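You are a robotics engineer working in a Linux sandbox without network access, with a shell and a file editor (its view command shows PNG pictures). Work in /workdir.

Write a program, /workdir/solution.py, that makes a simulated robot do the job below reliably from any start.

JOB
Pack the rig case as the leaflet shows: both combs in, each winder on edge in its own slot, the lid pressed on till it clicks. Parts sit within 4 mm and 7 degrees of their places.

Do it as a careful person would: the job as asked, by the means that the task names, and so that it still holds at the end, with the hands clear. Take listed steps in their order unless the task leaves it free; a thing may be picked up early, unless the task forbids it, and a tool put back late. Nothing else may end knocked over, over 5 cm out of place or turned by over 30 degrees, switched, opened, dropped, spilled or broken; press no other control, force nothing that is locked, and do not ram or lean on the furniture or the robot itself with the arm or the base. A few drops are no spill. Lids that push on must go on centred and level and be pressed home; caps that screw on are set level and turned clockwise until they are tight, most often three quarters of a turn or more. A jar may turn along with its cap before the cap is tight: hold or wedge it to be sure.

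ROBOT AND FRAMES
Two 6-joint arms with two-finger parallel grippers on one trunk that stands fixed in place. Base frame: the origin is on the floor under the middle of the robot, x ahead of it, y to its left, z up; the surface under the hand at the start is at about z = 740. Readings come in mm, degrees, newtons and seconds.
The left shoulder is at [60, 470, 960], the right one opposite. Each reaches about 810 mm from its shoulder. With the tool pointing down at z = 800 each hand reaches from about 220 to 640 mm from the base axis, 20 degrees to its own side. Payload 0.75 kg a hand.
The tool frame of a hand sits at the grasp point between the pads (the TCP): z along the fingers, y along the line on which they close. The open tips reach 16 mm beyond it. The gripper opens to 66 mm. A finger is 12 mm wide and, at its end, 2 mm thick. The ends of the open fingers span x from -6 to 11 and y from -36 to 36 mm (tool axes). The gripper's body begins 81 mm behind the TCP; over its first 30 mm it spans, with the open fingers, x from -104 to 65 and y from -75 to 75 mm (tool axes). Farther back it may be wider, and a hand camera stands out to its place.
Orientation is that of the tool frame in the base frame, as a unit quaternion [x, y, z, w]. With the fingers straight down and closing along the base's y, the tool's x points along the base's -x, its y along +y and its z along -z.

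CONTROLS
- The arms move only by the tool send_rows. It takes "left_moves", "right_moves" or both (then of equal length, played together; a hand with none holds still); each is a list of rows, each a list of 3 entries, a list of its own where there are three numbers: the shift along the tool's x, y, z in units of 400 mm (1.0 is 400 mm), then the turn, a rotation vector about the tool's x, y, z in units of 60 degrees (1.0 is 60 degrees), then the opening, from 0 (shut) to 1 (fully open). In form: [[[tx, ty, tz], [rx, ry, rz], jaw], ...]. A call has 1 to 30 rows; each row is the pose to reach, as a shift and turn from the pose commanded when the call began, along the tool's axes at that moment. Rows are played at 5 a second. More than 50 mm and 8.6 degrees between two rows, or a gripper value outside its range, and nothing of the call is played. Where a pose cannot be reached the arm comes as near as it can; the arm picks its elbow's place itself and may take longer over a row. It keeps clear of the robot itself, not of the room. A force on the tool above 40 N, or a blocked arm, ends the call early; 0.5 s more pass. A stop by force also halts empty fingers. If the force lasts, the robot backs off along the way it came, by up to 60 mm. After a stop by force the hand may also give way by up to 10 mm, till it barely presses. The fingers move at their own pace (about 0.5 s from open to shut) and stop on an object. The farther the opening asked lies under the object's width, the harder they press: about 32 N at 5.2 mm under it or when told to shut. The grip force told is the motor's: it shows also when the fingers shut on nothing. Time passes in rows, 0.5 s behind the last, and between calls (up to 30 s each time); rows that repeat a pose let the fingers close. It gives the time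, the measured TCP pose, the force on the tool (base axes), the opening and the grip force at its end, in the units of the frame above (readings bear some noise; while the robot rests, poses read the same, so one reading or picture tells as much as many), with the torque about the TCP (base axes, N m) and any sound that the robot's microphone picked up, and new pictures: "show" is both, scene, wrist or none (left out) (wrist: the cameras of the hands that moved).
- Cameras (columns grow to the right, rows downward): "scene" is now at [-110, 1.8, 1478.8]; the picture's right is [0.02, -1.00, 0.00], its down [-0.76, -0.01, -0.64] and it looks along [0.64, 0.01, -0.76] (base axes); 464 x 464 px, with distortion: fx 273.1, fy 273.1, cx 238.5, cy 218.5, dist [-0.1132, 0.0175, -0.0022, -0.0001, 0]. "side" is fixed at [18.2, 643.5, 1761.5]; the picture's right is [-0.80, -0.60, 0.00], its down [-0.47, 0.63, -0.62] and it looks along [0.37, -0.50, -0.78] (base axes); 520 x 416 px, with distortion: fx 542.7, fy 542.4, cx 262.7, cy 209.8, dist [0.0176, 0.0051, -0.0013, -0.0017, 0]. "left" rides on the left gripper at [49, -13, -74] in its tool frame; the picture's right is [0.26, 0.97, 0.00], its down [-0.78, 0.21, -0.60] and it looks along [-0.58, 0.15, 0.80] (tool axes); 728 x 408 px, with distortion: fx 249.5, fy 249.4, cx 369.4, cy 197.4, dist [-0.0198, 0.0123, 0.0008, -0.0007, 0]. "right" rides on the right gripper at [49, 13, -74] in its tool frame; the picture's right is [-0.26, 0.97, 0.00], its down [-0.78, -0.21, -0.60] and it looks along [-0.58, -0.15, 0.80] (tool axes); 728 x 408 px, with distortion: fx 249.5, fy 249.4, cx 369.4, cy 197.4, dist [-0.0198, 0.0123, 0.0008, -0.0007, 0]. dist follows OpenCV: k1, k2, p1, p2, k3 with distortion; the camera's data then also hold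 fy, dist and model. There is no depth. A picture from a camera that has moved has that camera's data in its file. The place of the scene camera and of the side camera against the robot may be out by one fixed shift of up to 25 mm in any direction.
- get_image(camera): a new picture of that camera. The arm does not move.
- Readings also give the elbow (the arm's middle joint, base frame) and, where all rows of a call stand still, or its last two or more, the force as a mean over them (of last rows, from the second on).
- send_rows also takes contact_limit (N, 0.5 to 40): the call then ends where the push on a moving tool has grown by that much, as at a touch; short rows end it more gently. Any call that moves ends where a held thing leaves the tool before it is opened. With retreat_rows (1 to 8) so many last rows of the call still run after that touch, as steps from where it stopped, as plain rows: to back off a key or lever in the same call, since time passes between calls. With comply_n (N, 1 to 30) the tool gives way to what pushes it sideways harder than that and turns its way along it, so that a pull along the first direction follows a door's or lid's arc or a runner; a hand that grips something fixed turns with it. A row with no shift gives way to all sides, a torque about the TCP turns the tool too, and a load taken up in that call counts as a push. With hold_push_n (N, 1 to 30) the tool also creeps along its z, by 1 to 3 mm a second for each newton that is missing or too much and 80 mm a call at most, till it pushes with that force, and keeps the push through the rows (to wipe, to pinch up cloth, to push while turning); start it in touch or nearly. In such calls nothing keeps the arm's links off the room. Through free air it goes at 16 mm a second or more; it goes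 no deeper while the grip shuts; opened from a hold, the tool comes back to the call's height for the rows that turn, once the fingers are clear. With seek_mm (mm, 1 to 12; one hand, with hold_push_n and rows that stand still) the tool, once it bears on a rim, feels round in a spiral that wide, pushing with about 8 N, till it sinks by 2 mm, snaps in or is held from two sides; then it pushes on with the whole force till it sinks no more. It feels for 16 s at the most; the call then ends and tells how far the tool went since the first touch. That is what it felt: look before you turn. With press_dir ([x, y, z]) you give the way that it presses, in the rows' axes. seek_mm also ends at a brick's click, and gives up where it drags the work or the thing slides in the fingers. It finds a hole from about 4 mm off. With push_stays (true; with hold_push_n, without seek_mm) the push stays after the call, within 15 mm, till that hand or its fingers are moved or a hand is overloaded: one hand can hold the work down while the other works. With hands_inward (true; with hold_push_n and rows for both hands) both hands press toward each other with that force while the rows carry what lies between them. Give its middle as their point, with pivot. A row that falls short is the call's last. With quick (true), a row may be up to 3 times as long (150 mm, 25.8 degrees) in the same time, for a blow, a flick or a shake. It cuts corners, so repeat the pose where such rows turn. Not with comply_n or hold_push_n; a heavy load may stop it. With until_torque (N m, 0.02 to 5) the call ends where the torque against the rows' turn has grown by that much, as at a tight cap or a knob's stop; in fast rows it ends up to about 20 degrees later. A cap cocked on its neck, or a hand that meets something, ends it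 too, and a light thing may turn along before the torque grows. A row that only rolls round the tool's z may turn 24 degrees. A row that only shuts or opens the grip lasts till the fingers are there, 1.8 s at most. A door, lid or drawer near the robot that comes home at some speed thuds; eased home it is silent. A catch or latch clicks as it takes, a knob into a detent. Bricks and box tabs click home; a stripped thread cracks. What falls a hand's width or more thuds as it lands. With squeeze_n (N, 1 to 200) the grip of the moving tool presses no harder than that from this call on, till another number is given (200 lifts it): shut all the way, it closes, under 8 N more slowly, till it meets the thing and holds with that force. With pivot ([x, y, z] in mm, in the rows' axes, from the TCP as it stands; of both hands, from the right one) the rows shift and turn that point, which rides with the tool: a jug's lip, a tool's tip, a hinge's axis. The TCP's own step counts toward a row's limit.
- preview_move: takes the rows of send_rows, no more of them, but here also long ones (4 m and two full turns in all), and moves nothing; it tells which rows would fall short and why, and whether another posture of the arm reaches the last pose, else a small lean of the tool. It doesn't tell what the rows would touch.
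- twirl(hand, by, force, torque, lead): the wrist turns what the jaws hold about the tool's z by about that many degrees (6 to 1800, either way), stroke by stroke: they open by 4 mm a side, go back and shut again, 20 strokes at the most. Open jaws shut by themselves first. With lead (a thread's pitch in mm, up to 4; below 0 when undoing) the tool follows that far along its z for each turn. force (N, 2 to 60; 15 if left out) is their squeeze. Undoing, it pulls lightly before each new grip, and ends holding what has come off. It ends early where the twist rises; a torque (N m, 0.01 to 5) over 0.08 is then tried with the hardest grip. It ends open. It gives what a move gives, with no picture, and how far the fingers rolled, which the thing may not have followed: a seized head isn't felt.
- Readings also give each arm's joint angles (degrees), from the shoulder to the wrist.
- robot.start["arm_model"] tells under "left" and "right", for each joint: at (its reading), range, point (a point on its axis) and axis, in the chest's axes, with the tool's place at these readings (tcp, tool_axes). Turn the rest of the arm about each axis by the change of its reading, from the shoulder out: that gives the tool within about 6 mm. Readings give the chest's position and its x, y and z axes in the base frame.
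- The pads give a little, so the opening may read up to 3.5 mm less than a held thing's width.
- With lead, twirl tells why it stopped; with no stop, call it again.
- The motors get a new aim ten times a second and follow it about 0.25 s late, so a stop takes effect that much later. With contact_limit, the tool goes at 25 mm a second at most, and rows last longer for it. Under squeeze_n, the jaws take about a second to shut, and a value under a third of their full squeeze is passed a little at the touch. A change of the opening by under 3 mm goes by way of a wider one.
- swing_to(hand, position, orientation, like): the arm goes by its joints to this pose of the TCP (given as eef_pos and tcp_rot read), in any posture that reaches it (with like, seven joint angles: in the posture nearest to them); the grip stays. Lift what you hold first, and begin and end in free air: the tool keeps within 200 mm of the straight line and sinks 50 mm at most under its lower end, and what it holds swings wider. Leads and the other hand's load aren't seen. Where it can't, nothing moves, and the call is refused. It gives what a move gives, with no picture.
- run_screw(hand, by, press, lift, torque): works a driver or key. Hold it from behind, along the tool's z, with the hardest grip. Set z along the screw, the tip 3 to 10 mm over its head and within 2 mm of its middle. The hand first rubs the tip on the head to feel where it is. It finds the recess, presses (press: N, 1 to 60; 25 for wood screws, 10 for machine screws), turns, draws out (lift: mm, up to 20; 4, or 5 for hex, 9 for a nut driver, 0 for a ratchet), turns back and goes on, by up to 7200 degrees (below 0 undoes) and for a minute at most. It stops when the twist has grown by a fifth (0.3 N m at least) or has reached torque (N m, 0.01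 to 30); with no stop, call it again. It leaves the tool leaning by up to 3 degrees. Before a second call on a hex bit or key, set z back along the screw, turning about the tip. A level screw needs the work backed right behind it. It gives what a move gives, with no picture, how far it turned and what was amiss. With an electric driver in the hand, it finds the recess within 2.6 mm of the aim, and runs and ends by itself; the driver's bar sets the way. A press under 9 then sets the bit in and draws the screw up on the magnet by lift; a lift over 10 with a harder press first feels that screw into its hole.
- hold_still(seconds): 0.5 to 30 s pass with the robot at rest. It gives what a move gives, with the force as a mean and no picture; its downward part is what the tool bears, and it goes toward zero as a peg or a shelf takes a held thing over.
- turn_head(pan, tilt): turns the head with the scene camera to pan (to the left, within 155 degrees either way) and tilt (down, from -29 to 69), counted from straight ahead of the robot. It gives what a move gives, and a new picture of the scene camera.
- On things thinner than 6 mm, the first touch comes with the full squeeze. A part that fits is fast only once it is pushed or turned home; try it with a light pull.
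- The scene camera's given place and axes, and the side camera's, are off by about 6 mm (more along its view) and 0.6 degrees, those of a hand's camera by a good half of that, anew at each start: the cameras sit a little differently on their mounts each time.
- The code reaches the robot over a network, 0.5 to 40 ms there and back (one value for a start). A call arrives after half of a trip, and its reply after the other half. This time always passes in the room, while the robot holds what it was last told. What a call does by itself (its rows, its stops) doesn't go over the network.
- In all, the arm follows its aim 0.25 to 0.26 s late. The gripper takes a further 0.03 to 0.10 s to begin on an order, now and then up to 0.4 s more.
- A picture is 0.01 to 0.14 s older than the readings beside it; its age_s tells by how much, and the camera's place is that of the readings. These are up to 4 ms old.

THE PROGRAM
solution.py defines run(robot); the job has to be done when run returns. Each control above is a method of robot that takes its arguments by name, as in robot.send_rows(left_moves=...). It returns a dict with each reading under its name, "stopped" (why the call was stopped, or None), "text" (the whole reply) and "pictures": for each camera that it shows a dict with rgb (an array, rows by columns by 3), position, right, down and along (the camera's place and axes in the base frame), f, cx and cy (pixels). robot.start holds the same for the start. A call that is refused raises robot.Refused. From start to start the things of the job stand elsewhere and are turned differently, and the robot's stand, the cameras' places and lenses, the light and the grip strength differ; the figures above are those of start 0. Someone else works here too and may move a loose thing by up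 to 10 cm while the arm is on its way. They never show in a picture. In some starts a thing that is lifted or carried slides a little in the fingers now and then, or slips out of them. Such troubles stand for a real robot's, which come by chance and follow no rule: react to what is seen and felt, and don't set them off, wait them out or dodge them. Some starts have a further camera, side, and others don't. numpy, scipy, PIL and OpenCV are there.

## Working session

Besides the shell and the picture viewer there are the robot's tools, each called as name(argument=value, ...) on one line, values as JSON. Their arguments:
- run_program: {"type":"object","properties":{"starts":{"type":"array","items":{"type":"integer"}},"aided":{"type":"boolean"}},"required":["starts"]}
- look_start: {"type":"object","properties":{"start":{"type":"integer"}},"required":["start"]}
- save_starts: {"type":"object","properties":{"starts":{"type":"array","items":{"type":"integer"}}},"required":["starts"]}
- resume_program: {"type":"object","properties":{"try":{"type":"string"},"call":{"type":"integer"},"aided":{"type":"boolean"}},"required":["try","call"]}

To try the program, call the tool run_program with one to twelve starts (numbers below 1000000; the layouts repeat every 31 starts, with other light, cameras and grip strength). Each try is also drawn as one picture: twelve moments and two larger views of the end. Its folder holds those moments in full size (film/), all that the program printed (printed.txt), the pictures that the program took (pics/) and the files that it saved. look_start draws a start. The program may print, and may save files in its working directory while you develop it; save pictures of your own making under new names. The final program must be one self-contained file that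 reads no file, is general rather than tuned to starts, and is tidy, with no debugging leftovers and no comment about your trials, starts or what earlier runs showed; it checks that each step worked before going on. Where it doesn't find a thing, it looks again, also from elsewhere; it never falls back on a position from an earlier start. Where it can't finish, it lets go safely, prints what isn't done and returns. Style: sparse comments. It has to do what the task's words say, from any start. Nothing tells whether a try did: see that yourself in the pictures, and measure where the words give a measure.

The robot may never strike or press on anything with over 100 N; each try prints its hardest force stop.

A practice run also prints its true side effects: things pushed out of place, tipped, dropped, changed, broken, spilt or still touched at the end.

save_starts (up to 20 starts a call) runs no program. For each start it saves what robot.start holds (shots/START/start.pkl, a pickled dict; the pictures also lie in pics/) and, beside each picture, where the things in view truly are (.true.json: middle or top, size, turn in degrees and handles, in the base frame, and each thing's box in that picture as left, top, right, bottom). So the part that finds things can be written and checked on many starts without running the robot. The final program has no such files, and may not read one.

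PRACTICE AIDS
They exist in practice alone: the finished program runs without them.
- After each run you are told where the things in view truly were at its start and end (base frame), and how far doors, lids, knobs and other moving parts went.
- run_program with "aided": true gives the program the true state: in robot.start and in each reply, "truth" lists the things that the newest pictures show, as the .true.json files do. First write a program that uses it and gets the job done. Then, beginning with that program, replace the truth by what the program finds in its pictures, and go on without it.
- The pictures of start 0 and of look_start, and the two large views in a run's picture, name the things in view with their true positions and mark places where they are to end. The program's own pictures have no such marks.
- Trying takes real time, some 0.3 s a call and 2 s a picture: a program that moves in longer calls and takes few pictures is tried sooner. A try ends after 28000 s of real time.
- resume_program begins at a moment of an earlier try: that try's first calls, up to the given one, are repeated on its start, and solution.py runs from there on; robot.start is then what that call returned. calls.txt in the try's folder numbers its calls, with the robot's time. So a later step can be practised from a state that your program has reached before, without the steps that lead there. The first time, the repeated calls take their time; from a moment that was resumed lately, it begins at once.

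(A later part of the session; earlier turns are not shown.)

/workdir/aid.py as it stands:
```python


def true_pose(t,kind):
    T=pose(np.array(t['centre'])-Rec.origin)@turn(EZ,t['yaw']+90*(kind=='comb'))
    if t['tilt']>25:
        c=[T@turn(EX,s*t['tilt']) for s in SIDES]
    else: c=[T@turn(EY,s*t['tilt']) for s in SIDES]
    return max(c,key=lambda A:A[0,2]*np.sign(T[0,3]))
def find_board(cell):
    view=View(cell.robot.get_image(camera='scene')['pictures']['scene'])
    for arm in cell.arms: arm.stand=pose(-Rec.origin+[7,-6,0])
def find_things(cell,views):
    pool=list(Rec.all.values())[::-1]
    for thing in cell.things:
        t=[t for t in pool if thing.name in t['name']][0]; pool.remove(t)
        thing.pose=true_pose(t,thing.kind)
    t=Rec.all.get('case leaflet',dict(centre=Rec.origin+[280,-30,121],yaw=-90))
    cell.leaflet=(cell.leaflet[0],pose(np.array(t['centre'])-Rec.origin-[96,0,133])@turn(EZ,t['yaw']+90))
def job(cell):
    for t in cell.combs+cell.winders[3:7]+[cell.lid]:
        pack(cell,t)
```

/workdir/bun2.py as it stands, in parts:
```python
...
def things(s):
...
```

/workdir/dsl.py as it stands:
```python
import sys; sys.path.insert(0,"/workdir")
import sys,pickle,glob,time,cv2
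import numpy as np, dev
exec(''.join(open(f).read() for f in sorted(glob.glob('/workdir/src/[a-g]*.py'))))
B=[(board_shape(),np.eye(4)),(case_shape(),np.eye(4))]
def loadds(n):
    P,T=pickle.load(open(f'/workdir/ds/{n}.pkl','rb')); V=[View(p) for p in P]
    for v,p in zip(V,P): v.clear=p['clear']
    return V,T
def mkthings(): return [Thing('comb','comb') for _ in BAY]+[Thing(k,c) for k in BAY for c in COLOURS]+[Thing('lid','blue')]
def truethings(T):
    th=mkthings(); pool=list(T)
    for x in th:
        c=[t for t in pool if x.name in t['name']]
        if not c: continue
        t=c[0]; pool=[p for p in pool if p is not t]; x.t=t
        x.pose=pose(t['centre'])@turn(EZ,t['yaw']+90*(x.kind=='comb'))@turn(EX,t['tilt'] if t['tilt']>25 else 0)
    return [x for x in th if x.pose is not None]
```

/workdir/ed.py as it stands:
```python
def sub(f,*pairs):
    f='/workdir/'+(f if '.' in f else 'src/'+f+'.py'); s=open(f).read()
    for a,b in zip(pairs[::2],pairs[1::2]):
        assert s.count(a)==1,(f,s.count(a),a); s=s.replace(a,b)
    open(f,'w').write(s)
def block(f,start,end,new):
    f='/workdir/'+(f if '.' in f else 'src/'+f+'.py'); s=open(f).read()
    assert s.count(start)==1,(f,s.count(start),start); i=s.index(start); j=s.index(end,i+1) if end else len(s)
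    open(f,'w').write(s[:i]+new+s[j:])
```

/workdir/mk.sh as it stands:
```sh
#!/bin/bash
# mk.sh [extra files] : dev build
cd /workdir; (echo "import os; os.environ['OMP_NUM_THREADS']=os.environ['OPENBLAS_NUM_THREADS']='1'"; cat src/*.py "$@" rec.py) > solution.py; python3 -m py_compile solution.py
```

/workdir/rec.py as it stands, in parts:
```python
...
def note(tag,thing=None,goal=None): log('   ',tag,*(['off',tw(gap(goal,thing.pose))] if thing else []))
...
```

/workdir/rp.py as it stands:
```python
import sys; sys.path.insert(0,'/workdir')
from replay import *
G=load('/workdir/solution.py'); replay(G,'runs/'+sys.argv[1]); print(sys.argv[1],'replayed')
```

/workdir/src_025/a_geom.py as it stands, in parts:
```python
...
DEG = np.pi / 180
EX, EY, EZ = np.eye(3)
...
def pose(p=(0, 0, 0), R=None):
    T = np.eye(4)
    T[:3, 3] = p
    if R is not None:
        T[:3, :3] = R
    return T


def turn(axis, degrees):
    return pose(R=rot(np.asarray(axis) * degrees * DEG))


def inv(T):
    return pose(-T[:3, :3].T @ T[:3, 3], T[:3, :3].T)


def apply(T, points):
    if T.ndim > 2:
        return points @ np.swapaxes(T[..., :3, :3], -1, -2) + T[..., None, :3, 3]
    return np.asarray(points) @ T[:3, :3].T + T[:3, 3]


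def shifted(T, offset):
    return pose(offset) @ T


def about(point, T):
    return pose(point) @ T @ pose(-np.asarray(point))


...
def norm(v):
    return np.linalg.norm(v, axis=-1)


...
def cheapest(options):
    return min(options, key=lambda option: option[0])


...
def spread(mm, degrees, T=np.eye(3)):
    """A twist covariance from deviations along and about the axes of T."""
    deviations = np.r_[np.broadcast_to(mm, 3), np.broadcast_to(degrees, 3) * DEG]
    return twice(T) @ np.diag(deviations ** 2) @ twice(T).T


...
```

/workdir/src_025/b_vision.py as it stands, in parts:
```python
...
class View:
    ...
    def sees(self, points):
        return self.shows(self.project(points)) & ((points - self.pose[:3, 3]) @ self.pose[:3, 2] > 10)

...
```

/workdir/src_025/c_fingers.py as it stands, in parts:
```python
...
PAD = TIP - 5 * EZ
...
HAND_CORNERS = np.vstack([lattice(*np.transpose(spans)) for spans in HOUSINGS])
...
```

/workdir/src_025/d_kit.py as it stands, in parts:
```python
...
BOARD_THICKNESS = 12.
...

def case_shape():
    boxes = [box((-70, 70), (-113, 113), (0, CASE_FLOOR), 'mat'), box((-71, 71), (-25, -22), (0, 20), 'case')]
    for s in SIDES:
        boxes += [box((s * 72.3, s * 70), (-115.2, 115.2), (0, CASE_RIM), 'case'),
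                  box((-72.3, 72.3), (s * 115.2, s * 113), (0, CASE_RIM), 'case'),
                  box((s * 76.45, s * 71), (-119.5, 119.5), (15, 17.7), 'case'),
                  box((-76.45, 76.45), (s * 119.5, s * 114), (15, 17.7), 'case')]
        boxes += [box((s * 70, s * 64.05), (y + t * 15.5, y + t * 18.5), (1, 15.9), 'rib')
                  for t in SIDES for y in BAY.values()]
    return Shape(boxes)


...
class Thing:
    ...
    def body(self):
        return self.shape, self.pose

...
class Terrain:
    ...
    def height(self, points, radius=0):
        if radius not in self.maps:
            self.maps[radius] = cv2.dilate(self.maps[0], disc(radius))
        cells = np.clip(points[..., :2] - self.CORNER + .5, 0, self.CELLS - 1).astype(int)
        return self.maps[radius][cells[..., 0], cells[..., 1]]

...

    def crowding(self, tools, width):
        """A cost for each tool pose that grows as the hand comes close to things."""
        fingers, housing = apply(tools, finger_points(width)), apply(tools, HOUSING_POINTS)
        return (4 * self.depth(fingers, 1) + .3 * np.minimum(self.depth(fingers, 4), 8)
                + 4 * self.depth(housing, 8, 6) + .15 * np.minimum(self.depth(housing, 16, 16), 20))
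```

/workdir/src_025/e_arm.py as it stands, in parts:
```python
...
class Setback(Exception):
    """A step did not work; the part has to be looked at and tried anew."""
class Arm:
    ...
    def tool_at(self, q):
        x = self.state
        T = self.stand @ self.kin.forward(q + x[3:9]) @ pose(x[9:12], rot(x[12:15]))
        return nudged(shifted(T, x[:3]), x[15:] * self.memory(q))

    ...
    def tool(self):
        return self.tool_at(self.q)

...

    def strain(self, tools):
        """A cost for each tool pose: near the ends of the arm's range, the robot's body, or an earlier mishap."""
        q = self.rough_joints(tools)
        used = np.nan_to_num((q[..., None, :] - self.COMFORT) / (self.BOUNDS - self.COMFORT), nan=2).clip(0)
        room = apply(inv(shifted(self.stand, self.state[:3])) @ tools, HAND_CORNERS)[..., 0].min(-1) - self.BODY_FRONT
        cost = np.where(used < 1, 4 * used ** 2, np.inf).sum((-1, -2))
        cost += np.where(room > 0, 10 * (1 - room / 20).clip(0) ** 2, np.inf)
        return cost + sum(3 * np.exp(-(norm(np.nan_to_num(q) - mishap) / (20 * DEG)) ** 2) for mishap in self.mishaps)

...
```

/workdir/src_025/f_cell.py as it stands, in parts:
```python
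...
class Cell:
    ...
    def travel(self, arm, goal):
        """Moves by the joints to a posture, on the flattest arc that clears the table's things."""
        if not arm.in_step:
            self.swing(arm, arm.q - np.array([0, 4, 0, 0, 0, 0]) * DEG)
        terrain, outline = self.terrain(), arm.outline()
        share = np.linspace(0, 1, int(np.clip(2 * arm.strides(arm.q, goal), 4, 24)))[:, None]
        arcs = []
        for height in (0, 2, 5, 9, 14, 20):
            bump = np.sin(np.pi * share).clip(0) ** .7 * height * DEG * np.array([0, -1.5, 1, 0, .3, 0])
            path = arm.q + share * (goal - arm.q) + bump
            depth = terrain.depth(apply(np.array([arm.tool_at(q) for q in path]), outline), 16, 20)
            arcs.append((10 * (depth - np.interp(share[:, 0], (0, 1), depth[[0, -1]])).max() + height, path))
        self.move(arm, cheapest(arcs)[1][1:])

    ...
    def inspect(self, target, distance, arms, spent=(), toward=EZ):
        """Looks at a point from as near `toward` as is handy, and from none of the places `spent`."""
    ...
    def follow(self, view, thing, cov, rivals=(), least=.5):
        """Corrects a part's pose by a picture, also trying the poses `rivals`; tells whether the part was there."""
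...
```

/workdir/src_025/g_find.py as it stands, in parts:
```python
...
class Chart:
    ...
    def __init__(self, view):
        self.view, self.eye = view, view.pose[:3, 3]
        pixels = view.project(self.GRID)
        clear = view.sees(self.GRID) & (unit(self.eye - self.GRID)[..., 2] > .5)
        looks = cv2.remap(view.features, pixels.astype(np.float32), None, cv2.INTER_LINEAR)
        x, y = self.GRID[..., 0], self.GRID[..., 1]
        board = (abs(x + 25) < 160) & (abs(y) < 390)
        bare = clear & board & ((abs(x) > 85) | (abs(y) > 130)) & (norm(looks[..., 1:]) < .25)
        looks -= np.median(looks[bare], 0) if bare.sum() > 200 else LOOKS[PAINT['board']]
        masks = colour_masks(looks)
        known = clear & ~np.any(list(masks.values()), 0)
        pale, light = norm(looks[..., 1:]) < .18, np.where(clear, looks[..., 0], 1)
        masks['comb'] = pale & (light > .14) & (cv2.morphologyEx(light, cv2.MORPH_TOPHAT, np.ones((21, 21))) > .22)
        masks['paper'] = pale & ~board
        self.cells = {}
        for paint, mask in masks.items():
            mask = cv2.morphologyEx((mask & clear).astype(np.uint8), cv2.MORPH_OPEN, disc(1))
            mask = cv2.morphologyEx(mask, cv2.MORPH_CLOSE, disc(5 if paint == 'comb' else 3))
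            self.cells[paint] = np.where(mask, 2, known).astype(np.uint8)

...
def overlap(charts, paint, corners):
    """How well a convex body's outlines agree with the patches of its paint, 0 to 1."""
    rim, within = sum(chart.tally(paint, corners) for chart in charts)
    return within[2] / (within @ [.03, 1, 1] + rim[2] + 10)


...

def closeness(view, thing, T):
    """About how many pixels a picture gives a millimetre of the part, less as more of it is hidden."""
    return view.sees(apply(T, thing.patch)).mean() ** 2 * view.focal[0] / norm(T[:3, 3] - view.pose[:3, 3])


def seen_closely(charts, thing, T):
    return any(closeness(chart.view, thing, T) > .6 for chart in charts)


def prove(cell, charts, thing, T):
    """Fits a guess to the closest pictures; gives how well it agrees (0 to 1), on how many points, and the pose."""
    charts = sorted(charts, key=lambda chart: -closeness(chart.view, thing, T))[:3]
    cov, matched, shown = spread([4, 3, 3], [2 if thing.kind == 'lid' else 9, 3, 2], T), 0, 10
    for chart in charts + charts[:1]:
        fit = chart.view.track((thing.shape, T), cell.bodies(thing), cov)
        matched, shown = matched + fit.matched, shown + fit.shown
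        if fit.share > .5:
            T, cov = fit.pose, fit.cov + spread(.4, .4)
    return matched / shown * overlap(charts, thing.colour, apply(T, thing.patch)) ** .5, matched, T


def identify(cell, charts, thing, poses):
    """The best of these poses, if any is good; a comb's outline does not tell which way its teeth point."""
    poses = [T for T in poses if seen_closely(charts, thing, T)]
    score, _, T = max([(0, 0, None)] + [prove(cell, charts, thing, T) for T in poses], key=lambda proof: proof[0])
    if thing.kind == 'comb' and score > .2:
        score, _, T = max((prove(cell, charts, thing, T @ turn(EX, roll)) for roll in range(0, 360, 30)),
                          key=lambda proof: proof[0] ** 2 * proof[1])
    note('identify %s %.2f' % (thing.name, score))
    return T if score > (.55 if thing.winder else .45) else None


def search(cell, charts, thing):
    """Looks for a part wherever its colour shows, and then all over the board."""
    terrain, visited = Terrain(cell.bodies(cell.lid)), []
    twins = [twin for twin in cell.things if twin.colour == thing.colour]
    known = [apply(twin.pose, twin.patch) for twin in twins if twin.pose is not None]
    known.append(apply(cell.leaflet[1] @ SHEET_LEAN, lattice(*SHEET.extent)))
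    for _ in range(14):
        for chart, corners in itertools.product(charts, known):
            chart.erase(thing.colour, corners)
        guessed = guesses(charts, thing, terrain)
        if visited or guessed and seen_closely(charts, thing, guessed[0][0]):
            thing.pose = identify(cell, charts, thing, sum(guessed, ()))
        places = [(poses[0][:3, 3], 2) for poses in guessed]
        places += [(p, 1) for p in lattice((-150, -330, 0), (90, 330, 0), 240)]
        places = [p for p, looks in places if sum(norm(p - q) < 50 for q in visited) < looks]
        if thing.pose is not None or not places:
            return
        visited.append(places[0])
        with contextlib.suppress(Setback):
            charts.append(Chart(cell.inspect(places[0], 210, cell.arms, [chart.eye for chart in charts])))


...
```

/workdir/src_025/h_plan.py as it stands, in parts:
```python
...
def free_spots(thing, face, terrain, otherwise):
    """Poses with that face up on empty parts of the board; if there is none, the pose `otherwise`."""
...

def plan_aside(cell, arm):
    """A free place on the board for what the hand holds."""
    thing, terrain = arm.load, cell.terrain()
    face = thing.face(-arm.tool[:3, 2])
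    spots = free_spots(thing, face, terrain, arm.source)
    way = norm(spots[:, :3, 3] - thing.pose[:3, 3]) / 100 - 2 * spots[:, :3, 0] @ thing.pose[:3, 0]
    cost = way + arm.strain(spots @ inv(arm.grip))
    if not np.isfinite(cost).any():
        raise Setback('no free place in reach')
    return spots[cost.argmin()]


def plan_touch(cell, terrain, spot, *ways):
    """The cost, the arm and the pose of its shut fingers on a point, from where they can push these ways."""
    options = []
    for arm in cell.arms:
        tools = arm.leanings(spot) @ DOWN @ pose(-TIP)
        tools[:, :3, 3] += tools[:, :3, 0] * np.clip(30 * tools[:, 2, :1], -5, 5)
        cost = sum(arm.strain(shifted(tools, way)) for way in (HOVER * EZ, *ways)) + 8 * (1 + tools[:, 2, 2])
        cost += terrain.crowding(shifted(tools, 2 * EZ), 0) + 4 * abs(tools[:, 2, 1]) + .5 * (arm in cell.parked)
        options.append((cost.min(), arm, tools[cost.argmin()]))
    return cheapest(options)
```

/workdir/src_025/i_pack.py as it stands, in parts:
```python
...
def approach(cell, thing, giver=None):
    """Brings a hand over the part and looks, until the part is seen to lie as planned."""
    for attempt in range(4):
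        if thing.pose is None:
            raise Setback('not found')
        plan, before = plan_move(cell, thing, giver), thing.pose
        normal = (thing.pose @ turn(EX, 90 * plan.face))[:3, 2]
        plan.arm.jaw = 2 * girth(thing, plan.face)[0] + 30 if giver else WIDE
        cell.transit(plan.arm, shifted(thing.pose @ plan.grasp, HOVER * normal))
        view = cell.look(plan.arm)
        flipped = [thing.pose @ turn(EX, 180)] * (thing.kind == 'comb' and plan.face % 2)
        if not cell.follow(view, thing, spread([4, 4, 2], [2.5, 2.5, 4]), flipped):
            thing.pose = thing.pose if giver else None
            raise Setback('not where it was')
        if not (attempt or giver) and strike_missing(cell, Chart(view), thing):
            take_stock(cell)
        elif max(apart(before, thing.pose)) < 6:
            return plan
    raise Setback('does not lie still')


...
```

```bash
cd /workdir && export OMP_NUM_THREADS=1 && PYTHONPATH=. python3 - <<'E'
from ed import *
sub('g_find',
'''def closeness(view, thing, T):
    """About how many pixels a picture gives a millimetre of the part, less as more of it is hidden."""
    return view.sees(apply(T, thing.patch)).mean() ** 2 * view.focal[0] / norm(T[:3, 3] - view.pose[:3, 3])


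def seen_closely(charts, thing, T):
    return any(closeness(chart.view, thing, T) > .6 for chart in charts)
''',
'''def closeness(view, thing, T, share=1):
    """About how many pixels a picture gives a millimetre of the part's middle share, less as more of it is hidden."""
    return view.sees(apply(T, share * thing.patch)).mean() ** 2 * view.focal[0] / norm(T[:3, 3] - view.pose[:3, 3])


def seen_closely(charts, thing, T, shares=(1,)):
    return any(closeness(chart.view, thing, T, share) > .6 for chart in charts for share in shares)
''',
'poses = [T for T in poses if seen_closely(charts, thing, T)]','poses = [T for T in poses if seen_closely(charts, thing, T, (1, .6))]',
'''    return matched / shown * overlap(charts, thing.colour, apply(T, thing.patch)) ** .5, matched, T
''','''    corners = apply(T, thing.patch)
    sunk = (-BOARD_THICKNESS * ~on_board(corners, -4) - corners[:, 2]).max()
    return matched / shown * overlap(charts, thing.colour, corners) ** .5 - .04 * max(sunk - 5, 0), matched, T
''',
'''        board = (abs(x + 25) < 160) & (abs(y) < 390)
''','''        board = on_board(self.GRID)
''',
'''    for _ in range(14):
        for chart, corners in''','''    for distance in (210, 250) * 7:
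        for chart, corners in''',
'cell.inspect(places[0], 210, cell.arms','cell.inspect(places[0], distance, cell.arms')
sub('d_kit','''def case_shape():''','''def on_board(points, margin=0):
    return (abs(points[..., :2] + [25, 0]) < np.array([160, 390]) + margin).all(-1)


def case_shape():''',
'''    def crowding(self, tools, width):''','''    def settled(self, thing):
        """The part's pose, let down onto the terrain if it hangs in the air."""
        hull = apply(thing.pose, thing.hull)
        air = (hull[:, 2] - self.height(hull, 1)).min()
        return shifted(thing.pose, -air * EZ) if air > 4 else thing.pose

    def crowding(self, tools, width):''')
sub('e_arm',
'''        room = apply(inv(shifted(self.stand, self.state[:3])) @ tools, HAND_CORNERS)[..., 0].min(-1) - self.BODY_FRONT
''','''        room = self.room(tools, HAND_CORNERS)
''',
'''    def strain(self, tools):''','''    def room(self, tools, points):
        """For each tool pose, how far these points of the hand stay in front of the robot's body."""
        return apply(inv(shifted(self.stand, self.state[:3])) @ tools, points)[..., 0].min(-1) - self.BODY_FRONT

    def strain(self, tools):''')
sub('f_cell',
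'''on the flattest arc that clears the table's things."""''','''on the flattest arc that clears the table's things and the robot."""''',
'''        for height in (0, 2, 5, 9, 14, 20):
            bump = np.sin(np.pi * share).clip(0) ** .7 * height * DEG * np.array([0, -1.5, 1, 0, .3, 0])
            path = arm.q + share * (goal - arm.q) + bump
            depth = terrain.depth(apply(np.array([arm.tool_at(q) for q in path]), outline), 16, 20)
            arcs.append((10 * (depth - np.interp(share[:, 0], (0, 1), depth[[0, -1]])).max() + height, path))
''','''        for up, forth in itertools.product((0, 2, 5, 9, 14, 20), (0, 5, 11)):
            bump = np.sin(np.pi * share).clip(0) ** .7 * DEG * np.array([0, -1.5 * up, up - forth, 0, .3 * up, 0])
            path = arm.q + share * (goal - arm.q) + bump
            tools = np.array([arm.tool_at(q) for q in path])
            depth = terrain.depth(apply(tools, outline), 16, 20) + (20 - arm.room(tools, outline)).clip(0)
            arcs.append((10 * (depth - np.interp(share[:, 0], (0, 1), depth[[0, -1]])).max() + up + 4 * forth, path))
        note('arc %d' % np.argmin([arc[0] for arc in arcs])) if np.argmin([arc[0] for arc in arcs]) % 3 else 0
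''')
block('h_plan','def plan_aside','def plan_touch','''def plan_aside(cell, arm):
    """A free place on the board for what the hand holds; if need be, setting it down swivels it in the fingers."""
    thing, terrain, options = arm.load, cell.terrain(), []
    face = thing.face(-arm.tool[:3, 2])
    spots = free_spots(thing, face, terrain, arm.source)
    way = norm(spots[:, :3, 3] - thing.pose[:3, 3]) / 100 - 2 * spots[:, :3, 0] @ thing.pose[:3, 0]
    for swivel in range(-24, 25, 8):
        tools = spots @ inv(about(PAD, turn(EY, swivel)) @ arm.grip)
        cost = way + arm.strain(tools) + terrain.crowding(tools, arm.width + 6) + abs(swivel)
        options.append((cost.min(), tools[cost.argmin()] @ arm.grip))
    cost, goal = cheapest(options)
    if not np.isfinite(cost):
        raise Setback('no free place in reach')
    return goal


''')
sub('i_pack',
'''        flipped = [thing.pose @ turn(EX, 180)] * (thing.kind == 'comb' and plan.face % 2)
        if not cell.follow(view, thing, spread([4, 4, 2], [2.5, 2.5, 4]), flipped):
''','''        thing.pose = before if giver else cell.terrain(thing).settled(thing)
        note('settled', thing, before) if thing.pose is not before else 0
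        rivals = [before] * (thing.pose is not before)
        rivals += [thing.pose @ turn(EX, 180)] * (thing.kind == 'comb' and plan.face % 2)
        if not cell.follow(view, thing, spread([4, 4, 2], [2.5, 2.5, 4]), rivals):
''')
E
sed -n 1,28p src/i_pack.py
```

```text
# ---------------------------------------------------------------- picking and placing

def approach(cell, thing, giver=None):
    """Brings a hand over the part and looks, until the part is seen to lie as planned."""
    for attempt in range(4):
        if thing.pose is None:
            raise Setback('not found')
        plan, before = plan_move(cell, thing, giver), thing.pose
        normal = (thing.pose @ turn(EX, 90 * plan.face))[:3, 2]
        plan.arm.jaw = 2 * girth(thing, plan.face)[0] + 30 if giver else WIDE
        cell.transit(plan.arm, shifted(thing.pose @ plan.grasp, HOVER * normal))
        view = cell.look(plan.arm)
        thing.pose = before if giver else cell.terrain(thing).settled(thing)
        note('settled', thing, before) if thing.pose is not before else 0
        rivals = [before] * (thing.pose is not before)
        rivals += [thing.pose @ turn(EX, 180)] * (thing.kind == 'comb' and plan.face % 2)
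        if not cell.follow(view, thing, spread([4, 4, 2], [2.5, 2.5, 4]), rivals):
            thing.pose = thing.pose if giver else None
            raise Setback('not where it was')
        if not (attempt or giver) and strike_missing(cell, Chart(view), thing):
            take_stock(cell)
        elif max(apart(before, thing.pose)) < 6:
            return plan
    raise Setback('does not lie still')
```

```bash
cd /workdir && export OMP_NUM_THREADS=1 && ./mk.sh && mkdir -p /tmp/rp && time (printf '%s\n' 025_start6204 025_start6209 025_start6214 025_start6210 024_start6202 024_start6226 024_start6223 024_start6218 | xargs -P2 -I{} sh -c 'LOGF=/tmp/rp/{}.log timeout 280 python3 rp.py {} | tail -3'); grep -H "arc \|settled\|Error" /tmp/rp/02[45]*.log | cut -c1-150
```

```text
DIVERGED at 30 send_rows ['right_moves', 'show'] swing_to ['hand', 'position', 'orientation']
025_start6204 replayed
long orange winder: the arm fell short
DIVERGED at 159 send_rows ['left_moves', 'show'] send_rows ['left_moves']
025_start6214 replayed
short blue winder: the arm fell short
DIVERGED at 498 send_rows ['right_moves'] swing_to ['hand', 'position', 'orientation']
025_start6209 replayed
DIVERGED at 30 send_rows ['right_moves', 'show'] swing_to ['hand', 'position', 'orientation']
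025_start6210 replayed
DIVERGED at 30 send_rows ['right_moves', 'show'] swing_to ['hand', 'position', 'orientation']
024_start6202 replayed
long green winder: the arm fell short
DIVERGED at 97 send_rows ['left_moves', 'show'] swing_to ['hand', 'position', 'orientation']
024_start6223 replayed
long red winder: the arm fell short
DIVERGED at 282 send_rows ['left_moves', 'show'] send_rows ['left_moves']
024_start6226 replayed
long yellow winder: the arm fell short
DIVERGED at 211 send_rows ['left_moves', 'show'] send_rows ['left_moves']
024_start6218 replayed
/tmp/rp/025_start6209.log:[495 752s]  settled off [0. 0. -8.9 0. 0. 0. ]
real	2m5.016s
user	3m41.117s
sys	0m2.157s
```

```bash
cd /workdir && export OMP_NUM_THREADS=1; for r in 025_start6209 025_start6214 024_start6226 024_start6223 024_start6218; do diff <(grep identify runs/$r/log.txt | head -14 | sed 's/.*identify//') <(grep identify /tmp/rp/$r.log | head -14| sed 's/.*identify//'); done; cat tf.py | head -40; cat plantest.py | head -40
```

```text
1a2
>  comb 0.82
3d3
<  comb 0.81
14c14
<  long blue winder 0.00
---
>  long blue winder 0.87
exec(open('/workdir/dsl.py').read())
import os
S=[]
def note(s): S.append(s.split()[-1])
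class FC(Cell):
    def __init__(s):
        s.board,s.case=B[0],Thing('case','case'); s.case.pose=np.eye(4); s.things=mkthings(); s.lid=s.things[-1]; s.arms=[]
    def inspect(s,p,*a): raise Setback()
def err(x,T):
    t=x.t; yaw=np.arctan2(T[1,0],T[0,0])/DEG-t['yaw']-90*(x.kind=='comb'); tilt=np.arccos(np.clip(abs(T[2,2]) if x.winder else T[2,2],-1,1))/DEG
    return norm(T[:3,3]-t['centre']),abs((yaw+90)%180-90),abs(tilt-min(t['tilt'],180-t['tilt']))
ORD={'long': ['red', 'yellow', 'blue', 'orange', 'green'], 'short': ['blue', 'green', 'orange', 'red', 'yellow']}
if __name__=='__main__':
  for n in sys.argv[1:]:
    V,T=loadds(n); V=V[:int(os.environ.get('NV',12))]; V[0].reach,V[0].spacing=2000,1.7; th=truethings(T); t0=time.time(); C=[Chart(v) for v in V]; c=FC()
    try: find_leaflet(c,C[0]); P=c.leaflet[1]; o=0; print('==',n,P[:3,3].round(),(rotvec(c.leaflet[1])[2]/DEG).round(),o and o==ORD,end='\n' if n[0]=='r' else ' ')
    except Setback as e: print('==',n,e)
    if n[0]=='s': continue
    for x in sorted(c.things,key=lambda t:-t.half[0]):
        S.clear(); search(c,C,x)
        print('  %s %s %s;'%(x.name.replace(' winder',''),S[:2],x.pose is not None and '%.1f %.1f %.1f'%min(err(y,x.pose) for y in th if y.name==x.name)),end='')
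    print('%.1fs'%(time.time()-t0))
import os,sys,pickle,json,glob
os.environ['LOGF']='/dev/stdout'
exec(open('/workdir/solution.py').read())
exec(open('/workdir/aid.py').read())
class R: pass
for s in eval(sys.argv[1]):
    r=R(); r.start=pickle.load(open(f'shots/{s}/start.pkl','rb'))
    Rec.all={}
    for f in glob.glob(f'shots/{s}/pics/*.true.json'):
        for t in json.load(open(f))['things']:
            if 'size' in t: Rec.all[t['name']+(str(t['centre']) if 'comb' in t['name'] else '')]=t
    Rec.origin=np.array(Rec.all['rig case']['centre'])-[0,0,12]
    cell=Cell(r)
    for arm in cell.arms: arm.stand=pose(-Rec.origin)
    try: find_things(cell,None)
    except Exception as e: _print(s,'skip',repr(e)); continue
    if s in (2,3,6,23,24,27,28): cell.leaflet=(cell.leaflet[0],pickle.load(open('leaf.pkl','rb'))[s])
    if s==26: cell.leaflet=(cell.leaflet[0],pose((211,32,-12)))
    if s==3: cell.leaflet=(cell.leaflet[0],pose((210,-38,-12))@turn(EZ,9.7))
    if s==2: cell.leaflet=(cell.leaflet[0],pose((196,-82,-12)))
    give_seats(cell,{'long': ['red', 'yellow', 'blue', 'orange', 'green'], 'short': ['blue', 'green', 'orange', 'red', 'yellow']})
    cell.combs[0].pose, cell.combs[1].pose = sorted((comb.pose for comb in cell.combs), key=lambda T: -T[1, 3])
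    _print('==',s,Rec.origin,flush=True)
    for _ in range(13):
        t=next_part(cell,collections.Counter())
        giver=None
        for k in range(6):
            try: p=plan_move(cell,t,giver)
            except Setback as e: _print('FAIL',t.name,t.pose[:3,3],t.pose[:3,0],e,flush=True); break
            t.pose=p.goal
            if giver: giver.load=None
            giver=None
            if p.purpose=='home': break
            if p.purpose=='pass':
                giver=p.arm; giver.q=giver.joints(p.goal@p.held); giver.width=28; giver.load=t
        t.pose=t.home; t.packed=True
    _,a,T=plan_touch(cell,cell.terrain(),t.pose[:3,3]+[-22,0,0],-50*EZ); _print('PRESS',a.name,np.round(a.joints(T)/DEG),T[2,:3].round(2),flush=True)
```

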